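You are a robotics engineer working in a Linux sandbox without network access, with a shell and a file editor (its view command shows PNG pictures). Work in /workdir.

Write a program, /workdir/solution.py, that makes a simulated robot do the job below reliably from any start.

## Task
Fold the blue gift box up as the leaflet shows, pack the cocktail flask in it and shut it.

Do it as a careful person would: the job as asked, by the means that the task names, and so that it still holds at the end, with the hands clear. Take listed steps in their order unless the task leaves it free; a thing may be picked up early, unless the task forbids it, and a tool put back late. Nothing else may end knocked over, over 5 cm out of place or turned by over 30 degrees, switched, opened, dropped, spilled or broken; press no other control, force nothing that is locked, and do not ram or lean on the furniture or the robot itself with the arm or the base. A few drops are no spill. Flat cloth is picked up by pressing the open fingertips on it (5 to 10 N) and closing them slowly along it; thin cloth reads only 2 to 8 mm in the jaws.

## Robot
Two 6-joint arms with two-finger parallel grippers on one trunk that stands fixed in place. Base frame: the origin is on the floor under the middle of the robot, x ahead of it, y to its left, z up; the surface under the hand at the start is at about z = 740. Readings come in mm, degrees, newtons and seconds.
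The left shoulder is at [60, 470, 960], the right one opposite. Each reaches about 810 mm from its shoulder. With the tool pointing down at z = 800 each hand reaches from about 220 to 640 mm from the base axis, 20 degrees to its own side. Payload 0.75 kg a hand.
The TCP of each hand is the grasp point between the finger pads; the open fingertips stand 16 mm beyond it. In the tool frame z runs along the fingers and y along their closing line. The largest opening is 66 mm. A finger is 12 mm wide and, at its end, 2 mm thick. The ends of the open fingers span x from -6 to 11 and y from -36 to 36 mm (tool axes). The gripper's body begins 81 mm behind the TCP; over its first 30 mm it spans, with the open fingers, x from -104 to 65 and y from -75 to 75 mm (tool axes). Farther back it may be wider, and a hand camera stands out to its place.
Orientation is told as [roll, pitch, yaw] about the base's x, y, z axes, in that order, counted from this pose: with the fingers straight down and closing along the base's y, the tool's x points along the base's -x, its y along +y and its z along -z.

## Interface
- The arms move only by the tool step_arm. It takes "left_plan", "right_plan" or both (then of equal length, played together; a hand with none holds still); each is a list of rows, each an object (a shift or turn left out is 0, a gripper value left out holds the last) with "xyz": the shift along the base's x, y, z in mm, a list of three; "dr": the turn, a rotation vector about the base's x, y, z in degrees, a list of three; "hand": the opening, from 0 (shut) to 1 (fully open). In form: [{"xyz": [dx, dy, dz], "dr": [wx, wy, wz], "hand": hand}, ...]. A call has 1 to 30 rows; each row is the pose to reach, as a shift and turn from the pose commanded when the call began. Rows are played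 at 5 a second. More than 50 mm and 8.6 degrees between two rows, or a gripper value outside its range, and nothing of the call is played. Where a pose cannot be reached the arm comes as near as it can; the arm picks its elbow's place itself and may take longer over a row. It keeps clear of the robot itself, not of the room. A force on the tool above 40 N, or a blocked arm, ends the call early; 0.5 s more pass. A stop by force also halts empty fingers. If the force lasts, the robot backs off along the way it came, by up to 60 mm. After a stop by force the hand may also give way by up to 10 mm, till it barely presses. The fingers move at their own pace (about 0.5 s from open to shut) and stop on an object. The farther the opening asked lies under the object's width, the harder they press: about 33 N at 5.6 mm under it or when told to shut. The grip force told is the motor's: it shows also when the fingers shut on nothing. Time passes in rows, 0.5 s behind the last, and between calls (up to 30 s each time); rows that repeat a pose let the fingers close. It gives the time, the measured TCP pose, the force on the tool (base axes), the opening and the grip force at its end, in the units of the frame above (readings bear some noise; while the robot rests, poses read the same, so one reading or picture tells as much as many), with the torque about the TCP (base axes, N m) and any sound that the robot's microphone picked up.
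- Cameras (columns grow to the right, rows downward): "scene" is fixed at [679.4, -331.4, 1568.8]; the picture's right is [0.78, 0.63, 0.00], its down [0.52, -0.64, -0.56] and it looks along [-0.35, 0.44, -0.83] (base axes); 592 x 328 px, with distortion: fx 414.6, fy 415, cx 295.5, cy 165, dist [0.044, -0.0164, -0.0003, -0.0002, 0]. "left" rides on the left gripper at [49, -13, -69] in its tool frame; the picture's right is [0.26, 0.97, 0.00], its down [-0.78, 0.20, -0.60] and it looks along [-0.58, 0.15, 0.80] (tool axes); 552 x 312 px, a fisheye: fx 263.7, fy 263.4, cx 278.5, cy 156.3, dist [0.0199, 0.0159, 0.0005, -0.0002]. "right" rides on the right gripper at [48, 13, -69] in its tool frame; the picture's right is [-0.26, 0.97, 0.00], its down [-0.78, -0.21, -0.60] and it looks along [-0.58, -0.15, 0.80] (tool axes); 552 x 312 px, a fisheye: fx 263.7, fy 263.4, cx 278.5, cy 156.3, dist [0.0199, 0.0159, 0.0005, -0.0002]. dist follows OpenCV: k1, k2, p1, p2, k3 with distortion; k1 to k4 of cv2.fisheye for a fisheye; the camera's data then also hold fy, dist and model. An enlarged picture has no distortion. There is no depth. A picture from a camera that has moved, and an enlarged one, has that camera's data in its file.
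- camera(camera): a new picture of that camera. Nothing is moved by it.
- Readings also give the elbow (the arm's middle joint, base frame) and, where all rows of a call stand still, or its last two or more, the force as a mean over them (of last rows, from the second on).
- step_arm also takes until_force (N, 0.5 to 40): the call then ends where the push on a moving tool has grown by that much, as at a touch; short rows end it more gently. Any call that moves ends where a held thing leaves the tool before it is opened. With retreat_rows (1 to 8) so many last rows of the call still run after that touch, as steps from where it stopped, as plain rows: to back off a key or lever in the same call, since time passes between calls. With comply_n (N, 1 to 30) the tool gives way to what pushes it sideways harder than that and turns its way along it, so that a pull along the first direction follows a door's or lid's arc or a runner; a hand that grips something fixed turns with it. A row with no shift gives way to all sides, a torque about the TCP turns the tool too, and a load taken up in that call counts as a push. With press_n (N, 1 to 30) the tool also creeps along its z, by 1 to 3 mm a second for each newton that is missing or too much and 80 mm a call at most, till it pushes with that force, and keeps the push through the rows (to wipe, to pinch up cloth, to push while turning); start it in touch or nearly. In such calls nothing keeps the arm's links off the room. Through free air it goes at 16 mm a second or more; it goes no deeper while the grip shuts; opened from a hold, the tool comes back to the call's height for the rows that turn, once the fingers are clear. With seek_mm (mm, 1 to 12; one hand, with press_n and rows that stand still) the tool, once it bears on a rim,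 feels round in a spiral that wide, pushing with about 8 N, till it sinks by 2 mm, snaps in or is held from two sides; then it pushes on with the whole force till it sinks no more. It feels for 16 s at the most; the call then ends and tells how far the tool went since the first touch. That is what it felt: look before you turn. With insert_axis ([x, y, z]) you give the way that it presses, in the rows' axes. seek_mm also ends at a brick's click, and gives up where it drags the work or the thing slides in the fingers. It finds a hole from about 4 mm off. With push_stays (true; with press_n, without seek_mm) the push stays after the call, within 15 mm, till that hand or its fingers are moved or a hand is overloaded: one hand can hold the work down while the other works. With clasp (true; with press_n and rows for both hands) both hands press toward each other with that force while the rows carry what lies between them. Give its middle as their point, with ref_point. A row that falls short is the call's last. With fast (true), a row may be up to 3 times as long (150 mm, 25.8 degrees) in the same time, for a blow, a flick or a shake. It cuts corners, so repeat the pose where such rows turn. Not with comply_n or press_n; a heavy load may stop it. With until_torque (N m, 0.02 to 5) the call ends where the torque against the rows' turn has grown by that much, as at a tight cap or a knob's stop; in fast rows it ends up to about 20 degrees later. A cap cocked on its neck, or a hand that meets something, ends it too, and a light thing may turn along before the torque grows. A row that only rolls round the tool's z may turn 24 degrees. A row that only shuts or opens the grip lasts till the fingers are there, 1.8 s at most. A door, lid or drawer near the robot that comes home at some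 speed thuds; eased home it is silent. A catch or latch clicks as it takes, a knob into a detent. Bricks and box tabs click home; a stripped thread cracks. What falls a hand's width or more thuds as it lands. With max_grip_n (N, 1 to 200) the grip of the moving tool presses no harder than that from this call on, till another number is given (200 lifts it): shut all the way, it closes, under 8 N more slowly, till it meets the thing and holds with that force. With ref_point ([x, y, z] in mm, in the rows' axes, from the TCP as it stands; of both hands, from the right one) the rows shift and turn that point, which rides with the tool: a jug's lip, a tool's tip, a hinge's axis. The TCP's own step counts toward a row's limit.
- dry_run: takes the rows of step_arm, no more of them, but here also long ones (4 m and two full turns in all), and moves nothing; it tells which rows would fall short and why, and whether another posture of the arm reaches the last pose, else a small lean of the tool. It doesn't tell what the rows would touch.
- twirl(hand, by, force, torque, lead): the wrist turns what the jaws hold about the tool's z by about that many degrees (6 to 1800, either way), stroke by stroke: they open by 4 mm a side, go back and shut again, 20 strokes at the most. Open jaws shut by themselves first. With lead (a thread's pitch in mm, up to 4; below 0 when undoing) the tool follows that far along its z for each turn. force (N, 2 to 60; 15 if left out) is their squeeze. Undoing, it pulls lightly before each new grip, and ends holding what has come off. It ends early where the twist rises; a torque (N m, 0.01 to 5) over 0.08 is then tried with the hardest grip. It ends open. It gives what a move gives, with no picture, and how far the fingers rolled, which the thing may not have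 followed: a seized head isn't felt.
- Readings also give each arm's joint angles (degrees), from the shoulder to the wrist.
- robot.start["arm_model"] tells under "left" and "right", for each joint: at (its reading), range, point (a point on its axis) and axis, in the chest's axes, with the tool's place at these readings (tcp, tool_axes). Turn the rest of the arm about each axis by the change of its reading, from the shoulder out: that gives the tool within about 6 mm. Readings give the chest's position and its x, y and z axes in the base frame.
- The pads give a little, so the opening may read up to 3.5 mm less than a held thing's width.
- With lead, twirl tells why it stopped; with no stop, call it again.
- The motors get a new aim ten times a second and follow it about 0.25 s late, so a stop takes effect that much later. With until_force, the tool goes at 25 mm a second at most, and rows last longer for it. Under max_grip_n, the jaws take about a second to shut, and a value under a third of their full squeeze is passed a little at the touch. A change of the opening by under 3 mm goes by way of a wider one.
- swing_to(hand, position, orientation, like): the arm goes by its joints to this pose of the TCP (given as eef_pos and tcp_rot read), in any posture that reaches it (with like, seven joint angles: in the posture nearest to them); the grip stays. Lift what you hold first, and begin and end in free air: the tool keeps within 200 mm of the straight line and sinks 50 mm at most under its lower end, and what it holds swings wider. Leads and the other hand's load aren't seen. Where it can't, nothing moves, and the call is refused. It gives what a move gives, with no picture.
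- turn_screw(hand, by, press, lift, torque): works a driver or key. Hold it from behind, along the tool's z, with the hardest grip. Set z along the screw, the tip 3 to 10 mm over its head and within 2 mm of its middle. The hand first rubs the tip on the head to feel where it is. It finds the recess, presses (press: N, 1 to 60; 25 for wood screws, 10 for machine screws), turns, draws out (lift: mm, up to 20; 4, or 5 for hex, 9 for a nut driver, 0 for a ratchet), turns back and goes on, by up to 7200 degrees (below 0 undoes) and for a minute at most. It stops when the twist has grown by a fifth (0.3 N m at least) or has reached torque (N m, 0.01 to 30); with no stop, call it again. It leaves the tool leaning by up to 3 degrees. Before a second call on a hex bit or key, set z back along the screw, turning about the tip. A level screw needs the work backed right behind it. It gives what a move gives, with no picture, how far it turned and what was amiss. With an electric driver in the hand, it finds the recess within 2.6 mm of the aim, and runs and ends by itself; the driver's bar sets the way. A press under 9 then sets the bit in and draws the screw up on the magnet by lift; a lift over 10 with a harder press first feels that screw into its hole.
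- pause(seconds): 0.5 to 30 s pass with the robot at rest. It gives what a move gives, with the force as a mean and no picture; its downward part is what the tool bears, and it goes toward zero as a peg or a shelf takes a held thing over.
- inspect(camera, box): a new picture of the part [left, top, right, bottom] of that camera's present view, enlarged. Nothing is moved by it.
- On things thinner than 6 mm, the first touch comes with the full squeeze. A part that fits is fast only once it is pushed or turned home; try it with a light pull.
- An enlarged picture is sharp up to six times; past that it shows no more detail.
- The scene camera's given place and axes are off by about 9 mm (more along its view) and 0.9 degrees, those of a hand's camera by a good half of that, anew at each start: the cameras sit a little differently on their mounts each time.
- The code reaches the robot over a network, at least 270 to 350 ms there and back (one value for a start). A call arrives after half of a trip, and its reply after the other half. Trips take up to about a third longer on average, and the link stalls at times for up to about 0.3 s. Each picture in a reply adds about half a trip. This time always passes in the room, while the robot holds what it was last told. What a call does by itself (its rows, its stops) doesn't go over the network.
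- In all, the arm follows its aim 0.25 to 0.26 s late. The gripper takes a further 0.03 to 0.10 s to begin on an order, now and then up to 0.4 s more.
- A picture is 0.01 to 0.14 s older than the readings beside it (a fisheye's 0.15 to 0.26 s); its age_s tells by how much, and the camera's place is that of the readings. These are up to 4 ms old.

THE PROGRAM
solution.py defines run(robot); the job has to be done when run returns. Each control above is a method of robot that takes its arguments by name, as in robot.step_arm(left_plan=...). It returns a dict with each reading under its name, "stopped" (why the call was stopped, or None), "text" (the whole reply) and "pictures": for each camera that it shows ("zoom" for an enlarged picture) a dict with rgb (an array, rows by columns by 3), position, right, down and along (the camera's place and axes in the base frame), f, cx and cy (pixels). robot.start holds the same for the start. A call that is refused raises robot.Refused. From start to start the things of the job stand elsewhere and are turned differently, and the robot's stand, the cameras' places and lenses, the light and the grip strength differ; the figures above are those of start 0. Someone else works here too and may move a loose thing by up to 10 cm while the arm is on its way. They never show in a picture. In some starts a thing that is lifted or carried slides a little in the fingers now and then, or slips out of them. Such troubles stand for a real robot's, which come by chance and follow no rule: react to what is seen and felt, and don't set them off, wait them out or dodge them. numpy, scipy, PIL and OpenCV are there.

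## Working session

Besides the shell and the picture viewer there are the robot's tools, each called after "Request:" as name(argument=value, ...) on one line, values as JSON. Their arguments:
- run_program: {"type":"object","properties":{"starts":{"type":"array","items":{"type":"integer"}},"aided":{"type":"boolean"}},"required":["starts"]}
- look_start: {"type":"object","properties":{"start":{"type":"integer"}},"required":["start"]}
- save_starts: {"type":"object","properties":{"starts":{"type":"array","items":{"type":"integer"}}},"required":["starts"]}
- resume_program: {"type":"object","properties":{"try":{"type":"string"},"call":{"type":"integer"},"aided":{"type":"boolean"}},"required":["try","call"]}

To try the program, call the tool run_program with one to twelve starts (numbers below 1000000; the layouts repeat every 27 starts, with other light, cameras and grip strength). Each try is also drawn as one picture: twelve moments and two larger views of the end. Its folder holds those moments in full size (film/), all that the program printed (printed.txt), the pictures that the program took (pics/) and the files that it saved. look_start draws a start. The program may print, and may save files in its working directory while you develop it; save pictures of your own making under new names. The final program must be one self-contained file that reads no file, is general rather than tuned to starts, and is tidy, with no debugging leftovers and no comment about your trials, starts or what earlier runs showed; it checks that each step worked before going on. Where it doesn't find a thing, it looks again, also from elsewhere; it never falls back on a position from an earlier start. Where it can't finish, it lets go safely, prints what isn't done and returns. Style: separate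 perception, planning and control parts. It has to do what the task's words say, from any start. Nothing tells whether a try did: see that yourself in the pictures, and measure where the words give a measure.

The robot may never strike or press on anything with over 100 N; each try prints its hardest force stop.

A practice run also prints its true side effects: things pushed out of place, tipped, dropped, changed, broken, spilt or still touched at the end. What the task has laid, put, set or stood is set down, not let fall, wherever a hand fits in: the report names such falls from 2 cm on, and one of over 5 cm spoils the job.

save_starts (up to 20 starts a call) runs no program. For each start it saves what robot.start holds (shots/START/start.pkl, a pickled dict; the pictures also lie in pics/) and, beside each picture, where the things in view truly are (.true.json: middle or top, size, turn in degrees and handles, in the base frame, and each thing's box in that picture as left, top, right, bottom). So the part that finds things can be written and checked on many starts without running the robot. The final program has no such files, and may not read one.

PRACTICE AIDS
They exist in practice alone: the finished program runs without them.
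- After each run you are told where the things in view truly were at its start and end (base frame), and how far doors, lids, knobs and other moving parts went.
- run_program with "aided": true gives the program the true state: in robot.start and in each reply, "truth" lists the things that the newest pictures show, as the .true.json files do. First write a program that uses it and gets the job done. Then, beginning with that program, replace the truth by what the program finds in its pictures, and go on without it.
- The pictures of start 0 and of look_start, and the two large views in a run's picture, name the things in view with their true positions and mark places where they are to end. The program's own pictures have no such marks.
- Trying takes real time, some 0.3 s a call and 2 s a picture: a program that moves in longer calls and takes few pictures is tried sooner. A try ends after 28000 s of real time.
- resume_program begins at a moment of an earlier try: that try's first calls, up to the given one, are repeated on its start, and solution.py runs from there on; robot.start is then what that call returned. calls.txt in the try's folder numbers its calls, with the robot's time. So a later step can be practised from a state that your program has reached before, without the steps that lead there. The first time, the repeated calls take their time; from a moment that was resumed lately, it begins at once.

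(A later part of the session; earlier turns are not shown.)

```bash
cd /workdir; head -8 runs/041_start9/printed.txt
```

```text
pinched [-17.7 154.5  24.2] e[ 1.7  4.5 -2.6] 2.3 F[-2.  8. 24.] g48.7 bw=76 fw=84 lbe=-20 lfe=-6 liw=60 lwt=1 rbe=-1 rfe=-1 box 420 86 742 h-4 t0 
let go  bw=76 fw=84 lbe=-20 lfe=-6 liw=27 rfe=-1 box 421 81 742 h-3 t0 
== pinch t=248.1
stance (0, -30, -90) [10. 10. 10.]  bw=76 fw=84 lbe=-20 lfe=-6 liw=27 rfe=-1 box 421 81 742 h-3 t0 
stance (0, 15, 90) [  4.   7.   6.   3.   7. -99.   2.  -1.   2.   2.]  fw=84 lbe=-20 lfe=-6 liw=27 rbe=-1 rfe=-1 box 421 81 742 h-3 t0 
ear [-30.2 105.   27.9] e[16.3 34.  -1.2] 4.1 F[-13.  22.  12.] g0.0 fw=105 lbe=-20 lfe=43 liw=27 low=-12 lwt=6 rbe=-1 rfe=-1 row=3 rwt=2 box 432 76 746 h-7 t3 
ear [-30.8 103.2  28.6] e[26.  50.6 -0.9] 6.4 F[-8. 24.  5.] g0.0 Q[ 7. -0.  0.  2.  1. -1.] fw=103 lbe=-20 lfe=48 liw=27 low=-12 lwt=6 rbe=-1 rfe=-2 row=3 rwt=2 box 434 75 746 h-8 t3 
off  fw=78 lbe=-20 lfe=73 liw=27 rbe=-1 rfe=-1 rwt=1 box 427 73 741 h-4 t0 
```

```bash
cd /workdir && ls -la . src tmp runs | head -150
```

```text
.:
total 84
drwxr-xr-x  9 agent agent 4096 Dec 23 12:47 .
drwxr-xr-x 22 root  root  4096 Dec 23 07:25 ..
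drwxr-xr-x  2 agent agent 4096 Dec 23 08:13 __pycache__
-rw-r--r--  1 agent agent  256 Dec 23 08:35 dev.py
-rw-r--r--  1 agent agent 4420 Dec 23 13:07 devtools.py
-rw-r--r--  1 agent agent  999 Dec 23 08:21 kin0.py
-rw-r--r--  1 agent agent 4678 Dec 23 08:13 lib0.py
-rw-r--r--  1 agent agent 3225 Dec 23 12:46 mock.py
drwxr-xr-x  2 agent agent 4096 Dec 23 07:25 pics
drwxr-xr-x 44 agent agent 4096 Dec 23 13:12 runs
drwxr-xr-x 29 agent agent 4096 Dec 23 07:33 shots
-rw-r--r--  1 agent agent  798 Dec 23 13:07 solution.py
drwxr-xr-x  2 agent agent 4096 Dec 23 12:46 src
drwxr-xr-x  3 agent agent 4096 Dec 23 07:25 start0
drwxr-xr-x  2 agent agent 4096 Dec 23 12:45 tmp
-rw-r--r--  1 agent agent 4235 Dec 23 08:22 vis0.py

runs:
total 176
drwxr-xr-x 44 agent agent 4096 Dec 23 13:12 .
drwxr-xr-x  9 agent agent 4096 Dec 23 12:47 ..
drwxr-xr-x  4 agent agent 4096 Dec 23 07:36 003_start1
drwxr-xr-x  4 agent agent 4096 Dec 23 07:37 004_start18
drwxr-xr-x  4 agent agent 4096 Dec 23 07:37 004_start23
drwxr-xr-x  4 agent agent 4096 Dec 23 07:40 005_start23
drwxr-xr-x  4 agent agent 4096 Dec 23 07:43 006_start15
drwxr-xr-x  4 agent agent 4096 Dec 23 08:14 007_start25
drwxr-xr-x  4 agent agent 4096 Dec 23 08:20 008_start21
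drwxr-xr-x  4 agent agent 4096 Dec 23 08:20 008_start25
drwxr-xr-x  4 agent agent 4096 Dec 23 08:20 008_start9
drwxr-xr-x  4 agent agent 4096 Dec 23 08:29 009_start25
drwxr-xr-x  4 agent agent 4096 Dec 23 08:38 010_start25
drwxr-xr-x  4 agent agent 4096 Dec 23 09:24 011_start25
drwxr-xr-x  4 agent agent 4096 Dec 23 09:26 012_start25
drwxr-xr-x  4 agent agent 4096 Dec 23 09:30 013_start25
drwxr-xr-x  4 agent agent 4096 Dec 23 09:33 014_start25
drwxr-xr-x  4 agent agent 4096 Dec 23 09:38 015_start25
drwxr-xr-x  4 agent agent 4096 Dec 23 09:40 016_start25
drwxr-xr-x  4 agent agent 4096 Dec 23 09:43 017_start25
drwxr-xr-x  4 agent agent 4096 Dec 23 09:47 018_start25
drwxr-xr-x  4 agent agent 4096 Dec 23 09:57 019_start25
drwxr-xr-x  4 agent agent 4096 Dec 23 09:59 020_start25
drwxr-xr-x  4 agent agent 4096 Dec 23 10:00 021_start25
drwxr-xr-x  4 agent agent 4096 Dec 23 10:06 022_start25
drwxr-xr-x  4 agent agent 4096 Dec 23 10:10 023_start25
drwxr-xr-x  4 agent agent 4096 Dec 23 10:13 024_start25
drwxr-xr-x  4 agent agent 4096 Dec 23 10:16 025_start25
drwxr-xr-x  4 agent agent 4096 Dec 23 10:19 026_start25
drwxr-xr-x  4 agent agent 4096 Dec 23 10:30 027_start25
drwxr-xr-x  4 agent agent 4096 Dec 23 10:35 028_start25
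drwxr-xr-x  4 agent agent 4096 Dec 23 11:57 029_start25
drwxr-xr-x  4 agent agent 4096 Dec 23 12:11 030_start9
drwxr-xr-x  4 agent agent 4096 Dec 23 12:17 031_start9
drwxr-xr-x  4 agent agent 4096 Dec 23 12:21 032_start9
drwxr-xr-x  3 agent agent 4096 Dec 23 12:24 033_start9
drwxr-xr-x  3 agent agent 4096 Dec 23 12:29 034_start9
drwxr-xr-x  4 agent agent 4096 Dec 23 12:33 035_start9
drwxr-xr-x  3 agent agent 4096 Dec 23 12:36 036_start9
drwxr-xr-x  3 agent agent 4096 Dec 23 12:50 037_start9
drwxr-xr-x  3 agent agent 4096 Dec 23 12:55 038_start9
drwxr-xr-x  4 agent agent 4096 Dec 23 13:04 039_start9
drwxr-xr-x  3 agent agent 4096 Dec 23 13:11 040_start9
drwxr-xr-x  3 agent agent 4096 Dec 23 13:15 041_start9

src:
total 52
drwxr-xr-x 2 agent agent  4096 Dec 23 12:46 .
drwxr-xr-x 9 agent agent  4096 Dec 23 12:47 ..
-rw-r--r-- 1 agent agent  4884 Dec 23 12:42 a_geom.py
-rw-r--r-- 1 agent agent  3967 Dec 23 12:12 b1_box.py
-rw-r--r-- 1 agent agent  6185 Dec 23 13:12 b2_space.py
-rw-r--r-- 1 agent agent 11357 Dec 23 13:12 c_ctrl.py
-rw-r--r-- 1 agent agent 11025 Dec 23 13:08 e_job.py

tmp:
total 55936
drwxr-xr-x 2 agent agent     4096 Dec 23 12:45 .
drwxr-xr-x 9 agent agent     4096 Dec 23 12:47 ..
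-rw-r--r-- 1 agent agent   869167 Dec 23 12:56 a.png
-rw-r--r-- 1 agent agent  1591036 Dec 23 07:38 b.png
-rw-r--r-- 1 agent agent      253 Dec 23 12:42 b.txt
-rw-r--r-- 1 agent agent     1685 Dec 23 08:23 cal.py
-rw-r--r-- 1 agent agent      608 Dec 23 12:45 d1.py
-rw-r--r-- 1 agent agent     1590 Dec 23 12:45 design.py
-rw-r--r-- 1 agent agent     1895 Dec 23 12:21 eargrip.py
-rw-r--r-- 1 agent agent     1970 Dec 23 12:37 eargrip2.py
-rw-r--r-- 1 agent agent     2027 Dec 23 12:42 eargrip3.py
-rw-r--r-- 1 agent agent     2480 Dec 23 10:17 exp25.py
-rw-r--r-- 1 agent agent     2853 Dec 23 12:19 explib.py
-rw-r--r-- 1 agent agent     2420 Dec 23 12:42 f.txt
-rw-r--r-- 1 agent agent  1604192 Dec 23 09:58 g.png
-rw-r--r-- 1 agent agent     1093 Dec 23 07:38 geo.py
-rw-r--r-- 1 agent agent      596 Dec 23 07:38 grid.py
-rw-r--r-- 1 agent agent     1554 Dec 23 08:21 id.py
-rw-r--r-- 1 agent agent     1465 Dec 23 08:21 id2.py
-rw-r--r-- 1 agent agent      832 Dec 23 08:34 id3.py
-rw-r--r-- 1 agent agent     1148 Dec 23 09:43 kp.py
-rw-r--r-- 1 agent agent  2515976 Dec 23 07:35 m0.png
-rw-r--r-- 1 agent agent  2597519 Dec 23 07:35 m1.png
-rw-r--r-- 1 agent agent  2515678 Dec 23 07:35 m2.png
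-rw-r--r-- 1 agent agent      851 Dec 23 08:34 maps.py
-rw-r--r-- 1 agent agent      401 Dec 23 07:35 mont.py
-rw-r--r-- 1 agent agent 43639359 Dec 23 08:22 pnp.pkl
-rw-r--r-- 1 agent agent      850 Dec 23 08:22 pnp.py
-rw-r--r-- 1 agent agent  1814404 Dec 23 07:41 rect.png
-rw-r--r-- 1 agent agent     1557 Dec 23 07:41 rect.py
-rw-r--r-- 1 agent agent     1045 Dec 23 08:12 sil.py
-rw-r--r-- 1 agent agent      685 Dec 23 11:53 stiff.py
-rw-r--r-- 1 agent agent      436 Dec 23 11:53 stiff2.py
-rw-r--r-- 1 agent agent      683 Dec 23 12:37 t.py
-rw-r--r-- 1 agent agent      564 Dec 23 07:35 tab.py
```

```bash
cd /workdir && cat src/a_geom.py src/b1_box.py src/b2_space.py
```

```text
from functools import lru_cache

import numpy as np
import cv2
from scipy.ndimage import map_coordinates
from scipy.optimize import least_squares
from scipy.spatial.distance import cdist
from scipy.spatial.transform import Rotation

# ----------------------------------------------------------------------------
# Geometry and kinematics (mm; angles in degrees unless they are joint angles)
# ----------------------------------------------------------------------------
HANDS = ("left", "right")
SIDE = {"left": 1, "right": -1}
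OTHER = {"left": "right", "right": "left"}
TABLE_Z = 740.0
UP = np.array([0.0, 0.0, 1.0])
TIP = 16.0
MAX_GAP = 66.0
TOOL_DOWN = np.diag([-1.0, 1.0, -1.0])
FLANGE = np.array([[0.0, 0, 1], [0, 1, 0], [-1, 0, 0]])
JOINT_MIN = np.radians([-175, -104, 2, -175, -105, -175])
JOINT_MAX = np.radians([175, 70, 178, 175, 126, 175])
SAFE_MIN = np.radians([-165, -95, 24, -160, -98, -166])
SAFE_MAX = np.radians([165, 66, 165, 160, 120, 166])
STRAIGHT_WRIST = np.radians(12)
UPPER_ARM, FOREARM, HAND_LENGTH = (59.55, 0.0, 300.0), 300.0, 199.8 + TIP


def vec(*values):
    return np.array(values, float)


def unit(v):
    v = np.asarray(v, float)
    return v / (np.linalg.norm(v) + 1e-12)


def sind(a):
    return np.sin(np.radians(a))


def cosd(a):
    return np.cos(np.radians(a))


def wrap(a):
    return (a + 180.0) % 360.0 - 180.0


def turn(rotvec):
    return cv2.Rodrigues(np.radians(np.asarray(rotvec, float)))[0]


def turn_of(matrix):
    return Rotation.from_matrix(matrix).as_rotvec(degrees=True)


def rot_x(a):
    c, s = np.cos(a), np.sin(a)
    return np.array([[1, 0, 0], [0, c, -s], [0, s, c]])


def rot_y(a):
    c, s = np.cos(a), np.sin(a)
    return np.array([[c, 0, s], [0, 1, 0], [-s, 0, c]])


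def rot_z(a):
    c, s = np.cos(a), np.sin(a)
    return np.array([[c, -s, 0], [s, c, 0], [0, 0, 1]])


def from_rpy(rpy):
    return Rotation.from_euler("xyz", rpy, degrees=True).as_matrix() @ TOOL_DOWN


def to_rpy(axes):
    return Rotation.from_matrix(axes @ TOOL_DOWN).as_euler("xyz", degrees=True)


def tool_axes(z, x=None, y=None):
    """Tool axes with the fingers along z and the x or y axis near the given one."""
    z = unit(z)
    x = unit(np.cross(y, z)) if x is None else unit(x - z * (z @ x))
    return np.stack([x, np.cross(z, x), z], 1)


def shoulder_of(hand):
    return vec(60.0, 470.0 * SIDE[hand], 960.0)


def chain(hand, q):
    """Elbow, wrist, fingertip, tool axes and the six joint axes."""
    waist = rot_z(q[0])
    upper = waist @ rot_y(q[1])
    fore = upper @ rot_y(q[2] - np.pi / 2)
    pitched = fore @ rot_x(q[3]) @ rot_y(q[4])
    axes = pitched @ rot_x(q[5]) @ FLANGE
    elbow = shoulder_of(hand) + upper @ UPPER_ARM
    wrist = elbow + FOREARM * fore[:, 0]
    joints = np.array([waist[:, 2], upper[:, 1], fore[:, 1], fore[:, 0], pitched[:, 1], pitched[:, 0]])
    return elbow, wrist, wrist + HAND_LENGTH * axes[:, 2], axes, joints


def forward(hand, q):
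    """Pose of the point midway between the fingertips."""
    return chain(hand, q)[2:4]


def jacobian(hand, q):
    elbow, wrist, tip, _, joints = chain(hand, q)
    origins = np.array([shoulder_of(hand)] * 2 + [elbow] + [wrist] * 3)
    return np.vstack([np.cross(joints, tip - origins).T, joints.T])


def inverse(hand, tip, axes, near):
    """Joint angles (elbow up) for a fingertip pose, nearest to `near`; None if out of reach."""
    d = tip - HAND_LENGTH * axes[:, 2] - shoulder_of(hand)
    upper, span = np.linalg.norm(UPPER_ARM), np.linalg.norm(d)
    if not 60.0 < span < upper + FOREARM - 0.5:
        return None
    kink = np.arctan2(UPPER_ARM[0], UPPER_ARM[2])
    q0 = np.arctan2(d[1], d[0])
    q1 = (np.arctan2(np.hypot(d[0], d[1]), d[2]) - kink
          - np.arccos((upper ** 2 + span ** 2 - FOREARM ** 2) / (2 * upper * span)))
    q2 = np.pi + kink - np.arccos((upper ** 2 + FOREARM ** 2 - span ** 2) / (2 * upper * FOREARM))
    m = (rot_z(q0) @ rot_y(q1 + q2 - np.pi / 2)).T @ axes @ FLANGE.T
    options = []
    for s in (1, -1):
        q = vec(q0, q1, q2, np.arctan2(s * m[1, 0], -s * m[2, 0]),
                s * np.arccos(np.clip(m[0, 0], -1, 1)), np.arctan2(s * m[0, 1], s * m[0, 2]))
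        options.append(near + (q - near + np.pi) % (2 * np.pi) - np.pi)
    return min(options, key=lambda q: np.abs(q - near).sum())


class Frame:
    """A frame lying on the table: x, y and heading."""

    def __init__(self, x, y, heading):
        self.origin = vec(x, y, TABLE_Z)
        self.heading = float(heading)
        self.axes = rot_z(np.radians(heading))

    def __call__(self, *p):
        return self.origin + self.dir(*p)

    def dir(self, *p):
        return (np.asarray(p[0], float) if len(p) == 1 else vec(*p)) @ self.axes.T

    def local(self, p):
        return (np.asarray(p) - self.origin) @ self.axes

    def params(self):
        return vec(self.origin[0], self.origin[1], self.heading)


# ----------------------------------------------------------------------------
# The box: panels in the box frame (X towards the lid, Y to the left, z up)
# ----------------------------------------------------------------------------
CARD = 3.0


class Panel:
    """A flat panel, hinged to its parent along the line through `hinge` across `outward`."""

    def __init__(self, parent, hinge, outward, length, outline):
        self.parent, self.length = parent, length
        self.hinge, self.outward = vec(*hinge, CARD / 2), vec(*outward, 0)
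        self.outline = np.array(outline, float)
        (x0, y0), (x1, y1) = self.outline.min(0), self.outline.max(0)
        grid = np.array([(x, y) for x in np.linspace(x0, x1, int((x1 - x0) / 12) + 2)
                         for y in np.linspace(y0, y1, int((y1 - y0) / 12) + 2)])
        inside = [cv2.pointPolygonTest(self.outline.astype("f4"), tuple(p), True) > -1 for p in grid]
        flat = np.vstack([grid[inside], self.outline])
        self.points = np.c_[flat, np.full(len(flat), CARD / 2)]


def mirrored(half):
    return half + [(x, -y) for x, y in half[::-1] if y]


def make_panels():
    panels = {
        "base": Panel(None, (0, 0), (1, 0), 0, mirrored([(51.5, 88.3), (-51.5, 88.3)])),
        "front wall": Panel("base", (-51.5, 0), (-1, 0), 50.5, mirrored(
            [(-51.5, 85), (-102, 85), (-102, 10.7), (-96.5, 9.2), (-92.7, 5.3), (-91.3, 0)])),
        "back wall": Panel("base", (51.5, 0), (1, 0), 51, mirrored([(51.5, 85), (102.6, 85)])),
        "lid": Panel("back wall", (102.6, 0), (1, 0), 99.4, mirrored([(102.6, 77.3), (202, 77.3)])),
        "tuck flap": Panel("lid", (202, 0), (1, 0), 44.7, mirrored(
            [(202, 72), (226, 72), (234, 70.7), (240.5, 66.5), (245, 60), (246.7, 52)])),
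    }
    ear = [(55, 85), (55, 127.5), (59, 131.5), (84.5, 131.5), (99, 107), (100.5, 85)]
    wing = [(104.8, 77.3), (106, 84), (110, 91), (116, 98.5), (124.5, 105.5), (147.5, 118.5), (181, 118.5),
            (195.5, 77.3)]
    for side, s in SIDE.items():
        def add(name, parent, x, y, length, outline):
            panels[side + " " + name] = Panel(parent, (x, s * y), (0, s), length, [(a, s * b) for a, b in outline])

        add("front ear", "front wall", -72, 85, 46.5, [(-x, y) for x, y in ear])
        add("back ear", "back wall", 72, 85, 46.5, ear)
        add("lid wing", "lid", 164, 77.3, 41.2, wing)
        add("outer wall", "base", 0, 88.3, 51.2, [(53, 88.3), (53, 139.5), (-53, 139.5), (-53, 88.3)])
        add("wall top", side + " outer wall", 0, 139.5, 6.6,
            [(48.7, 139.5), (48.4, 146.1), (-48.4, 146.1), (-48.7, 139.5)])
        add("inner wall", side + " wall top", 0, 146.1, 47.9,
            [(48.4, 146.1), (45.5, 194), (10, 194), (8.5, 196.5), (-8.5, 196.5), (-10, 194), (-45.5, 194),
             (-48.4, 146.1)])
    return panels


PANELS = make_panels()


class Box:
    """Where the box lies and how far each crease is folded (degrees)."""

    def __init__(self, frame, angles=None):
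        self.frame = frame
        self.angles = dict.fromkeys(PANELS, 0.0)
        self.angles.update(angles or {})

    def changed(self, angles=None, frame=None):
        return Box(frame or self.frame, {**self.angles, **(angles or {})})

    def placement(self, name):
        """Rotation and shift that take a panel from the flat blank to where it is."""
        panel = PANELS[name]
        if panel.parent is None:
            return self.frame.axes, self.frame.origin
        axes, origin = self.placement(panel.parent)
        fold = turn(self.angles[name] * vec(panel.outward[1], -panel.outward[0], 0))
        return axes @ fold, origin + axes @ (panel.hinge - fold @ panel.hinge)

    def place(self, name, points):
        axes, origin = self.placement(name)
        return np.asarray(points, float) @ axes.T + origin

    def points(self, names=PANELS):
        return np.vstack([self.place(name, PANELS[name].points) for name in names])


# ----------------------------------------------------------------------------
# Free space: the shape of the arms and what they must keep clear of
# ----------------------------------------------------------------------------
HAND_BLOCKS = [((-20, -76, -118), (30, 76, -94)), ((38, -24, -112), (66, 24, -84)),
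               ((-115, -26, -160), (-62, 26, -116)), ((-70, -30, -150), (30, 30, -116)),
               ((-28, -34, -235), (28, 34, -118))]
ROBOT_BLOCKS = [((-400, -700, 855), (182, 700, 915)), ((-400, -150, 0), (120, 150, 855))]
ARM_RADIUS = 34.0
BENT_WRIST = np.radians(25)


def hand_blocks(gap):
    """The hand as blocks in its tool axes, from the point between the fingertips."""
    blocks = list(HAND_BLOCKS)
    for near, far in ((0, 8), (8, 18), (18, 30), (30, 46), (46, 66), (66, 94)):
        inner, outer = gap / 2 + 0.08 * near, gap / 2 + min(2 + 0.42 * far, 26)
        width = min(5.5 + 0.32 * far, 28)
        blocks += [((-width, inner, -far), (width, outer, -near)), ((-width, -outer, -far), (width, -inner, -near))]
    return np.array(blocks, float)


@lru_cache(None)
def hand_points(gap):
    points = []
    for low, high in hand_blocks(gap):
        lines = [np.linspace(a, b, int((b - a) / 30) + 2) for a, b in zip(low, high)]
        points.append(np.stack(np.meshgrid(*lines), -1).reshape(-1, 3))
    return np.vstack(points)


def block_distance(points, blocks):
    blocks = np.asarray(blocks, float)
    beyond = np.maximum(blocks[:, 0] - points[:, None], points[:, None] - blocks[:, 1])
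    return float((np.linalg.norm(np.maximum(beyond, 0), axis=2) + np.minimum(beyond.max(2), 0)).min())


class Shape:
    """The room that an arm takes up at true joint angles q."""

    def __init__(self, hand, q, gap):
        elbow, wrist, self.tip, self.axes, _ = chain(hand, q)
        self.gap = 6 * int(round(gap / 6))
        self.spine = np.linspace(wrist, elbow, 9)
        self.points = self.tip + hand_points(self.gap) @ self.axes.T

    def distance(self, points, limit=60.0):
        """Distance to a cloud of points, up to `limit`."""
        if not len(points):
            return limit
        limit = min(limit, cdist(points, self.spine).min() - ARM_RADIUS)
        local = (points - self.tip) @ self.axes
        near = local[np.all(np.abs(local - (-25, 0, -118)) < vec(90, 76, 118) + max(limit, 0), axis=1)]
        return min(limit, block_distance(near, hand_blocks(self.gap))) if len(near) else limit

    def distance_to_arm(self, other):
        return min(self.distance(other.points), other.distance(self.points),
                   cdist(self.spine, other.spine).min() - 2 * ARM_RADIUS)

    def distance_to_robot(self):
        return min(block_distance(self.points, ROBOT_BLOCKS), block_distance(self.spine, ROBOT_BLOCKS) - ARM_RADIUS)

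    def height(self):
        return self.points[:, 2].min() - TABLE_Z


def posture(hand, tip, axes, bend=1):
    """True joint angles for a pose, the wrist bent down (1) or up (-1), well within all limits; or None."""
    q = inverse(hand, tip, axes, vec(0, 0, 1.5, 0, 1.2, 0))
    if q is None:
        return None
    if q[4] * bend < 0:
        q[3:] = q[3] + np.pi, -q[4], q[5] + np.pi
    q[[3, 5]] = (q[[3, 5]] + np.pi) % (2 * np.pi) - np.pi
    return q if joint_room(q) > 0 else None


def joint_room(q):
    """Degrees to the nearest joint limit or to the straight wrist."""
    return np.degrees(min((q - SAFE_MIN).min(), (SAFE_MAX - q).min(), abs(q[4]) - STRAIGHT_WRIST))


def joint_line(hand, start, end, step=38.0, swivel=7.0):
    """Joint angles from start (left out) to end, a row of the robot apart."""
    if start[4] * end[4] < 0 and np.abs(end - start)[[0, 1, 2, 3, 5]].max() > 1e-9:
        before, after = (start + (end - start) * start[4] / (start[4] - end[4]) for _ in range(2))
        before[4], after[4] = np.sign(start[4]) * BENT_WRIST, np.sign(end[4]) * BENT_WRIST
        return joint_line(hand, start, before) + joint_line(hand, before, after) + joint_line(hand, after, end)
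    poses = [forward(hand, q) for q in np.linspace(start, end, 7)]
    pace = max(max(np.linalg.norm(b[0] - a[0]) / step, np.linalg.norm(turn_of(b[1] @ a[1].T)) / swivel)
               for a, b in zip(poses, poses[1:]))
    count = max(6 * pace, np.degrees(np.abs(end - start).max()) / 12)
    return list(np.linspace(start, end, int(count) + 2)[1:])


def plan_route(hand, start, end, gap, other, things):
    """A way in joint space that keeps clear of the other arm, the robot, the table and the things."""
    def room(q):
        shape = Shape(hand, q, gap)
        return vec(shape.height(), shape.distance_to_robot(), shape.distance_to_arm(other), shape.distance(things))

    def shifted(q, shift):
        tip, axes = forward(hand, q)
        found = posture(hand, tip + shift, axes, np.sign(q[4]))
        return q if found is None or np.abs(found - q).max() > 1.2 else found

    wanted = vec(30, 15, 30, 22)
    ends = [(forward(hand, q)[0], np.minimum(room(q) - 2.0, wanted)) for q in (start, end)]

    def clear(q):
        tip = forward(hand, q)[0]
        least = np.min([need + 0.1 * max(np.linalg.norm(tip - at) - 30, 0) for at, need in ends] + [wanted], 0)
        return np.all(room(q) >= least)

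    homeward = unit((shoulder_of(hand) - forward(hand, end)[0]) * (0, 1, 0))
    routes = [[]] + [[shifted(start, a * UP + b * homeward), shifted(end, a * UP + b * homeward)]
                     for a, b in ((35, 0), (70, 0), (40, 70), (120, 40), (70, 140), (190, 100))]
    rng = np.random.default_rng(0)
    for _ in range(120):
        vias = [shifted(q, rng.uniform((-60, -90, 0), (90, 90, 200)) + 50 * homeward) for q in (start, end)]
        middle = (vias[0] + vias[1]) / 2 + rng.normal(0, 0.25, 6) - vec(0, 0.2, 0, 0, 0, 0)
        middle[4] = np.sign(end[4]) * max(middle[4] * np.sign(end[4]), 1.2 * BENT_WRIST)
        routes.append([vias[0], np.clip(middle, SAFE_MIN, SAFE_MAX), vias[1]])
    for vias in routes:
        stops = [start] + vias + [end]
        line = [q for a, b in zip(stops, stops[1:]) for q in joint_line(hand, a, b)]
        if all(clear(q) for q in line[::3] + line[1::3] + line[2::3]):
            return line
    return None
```

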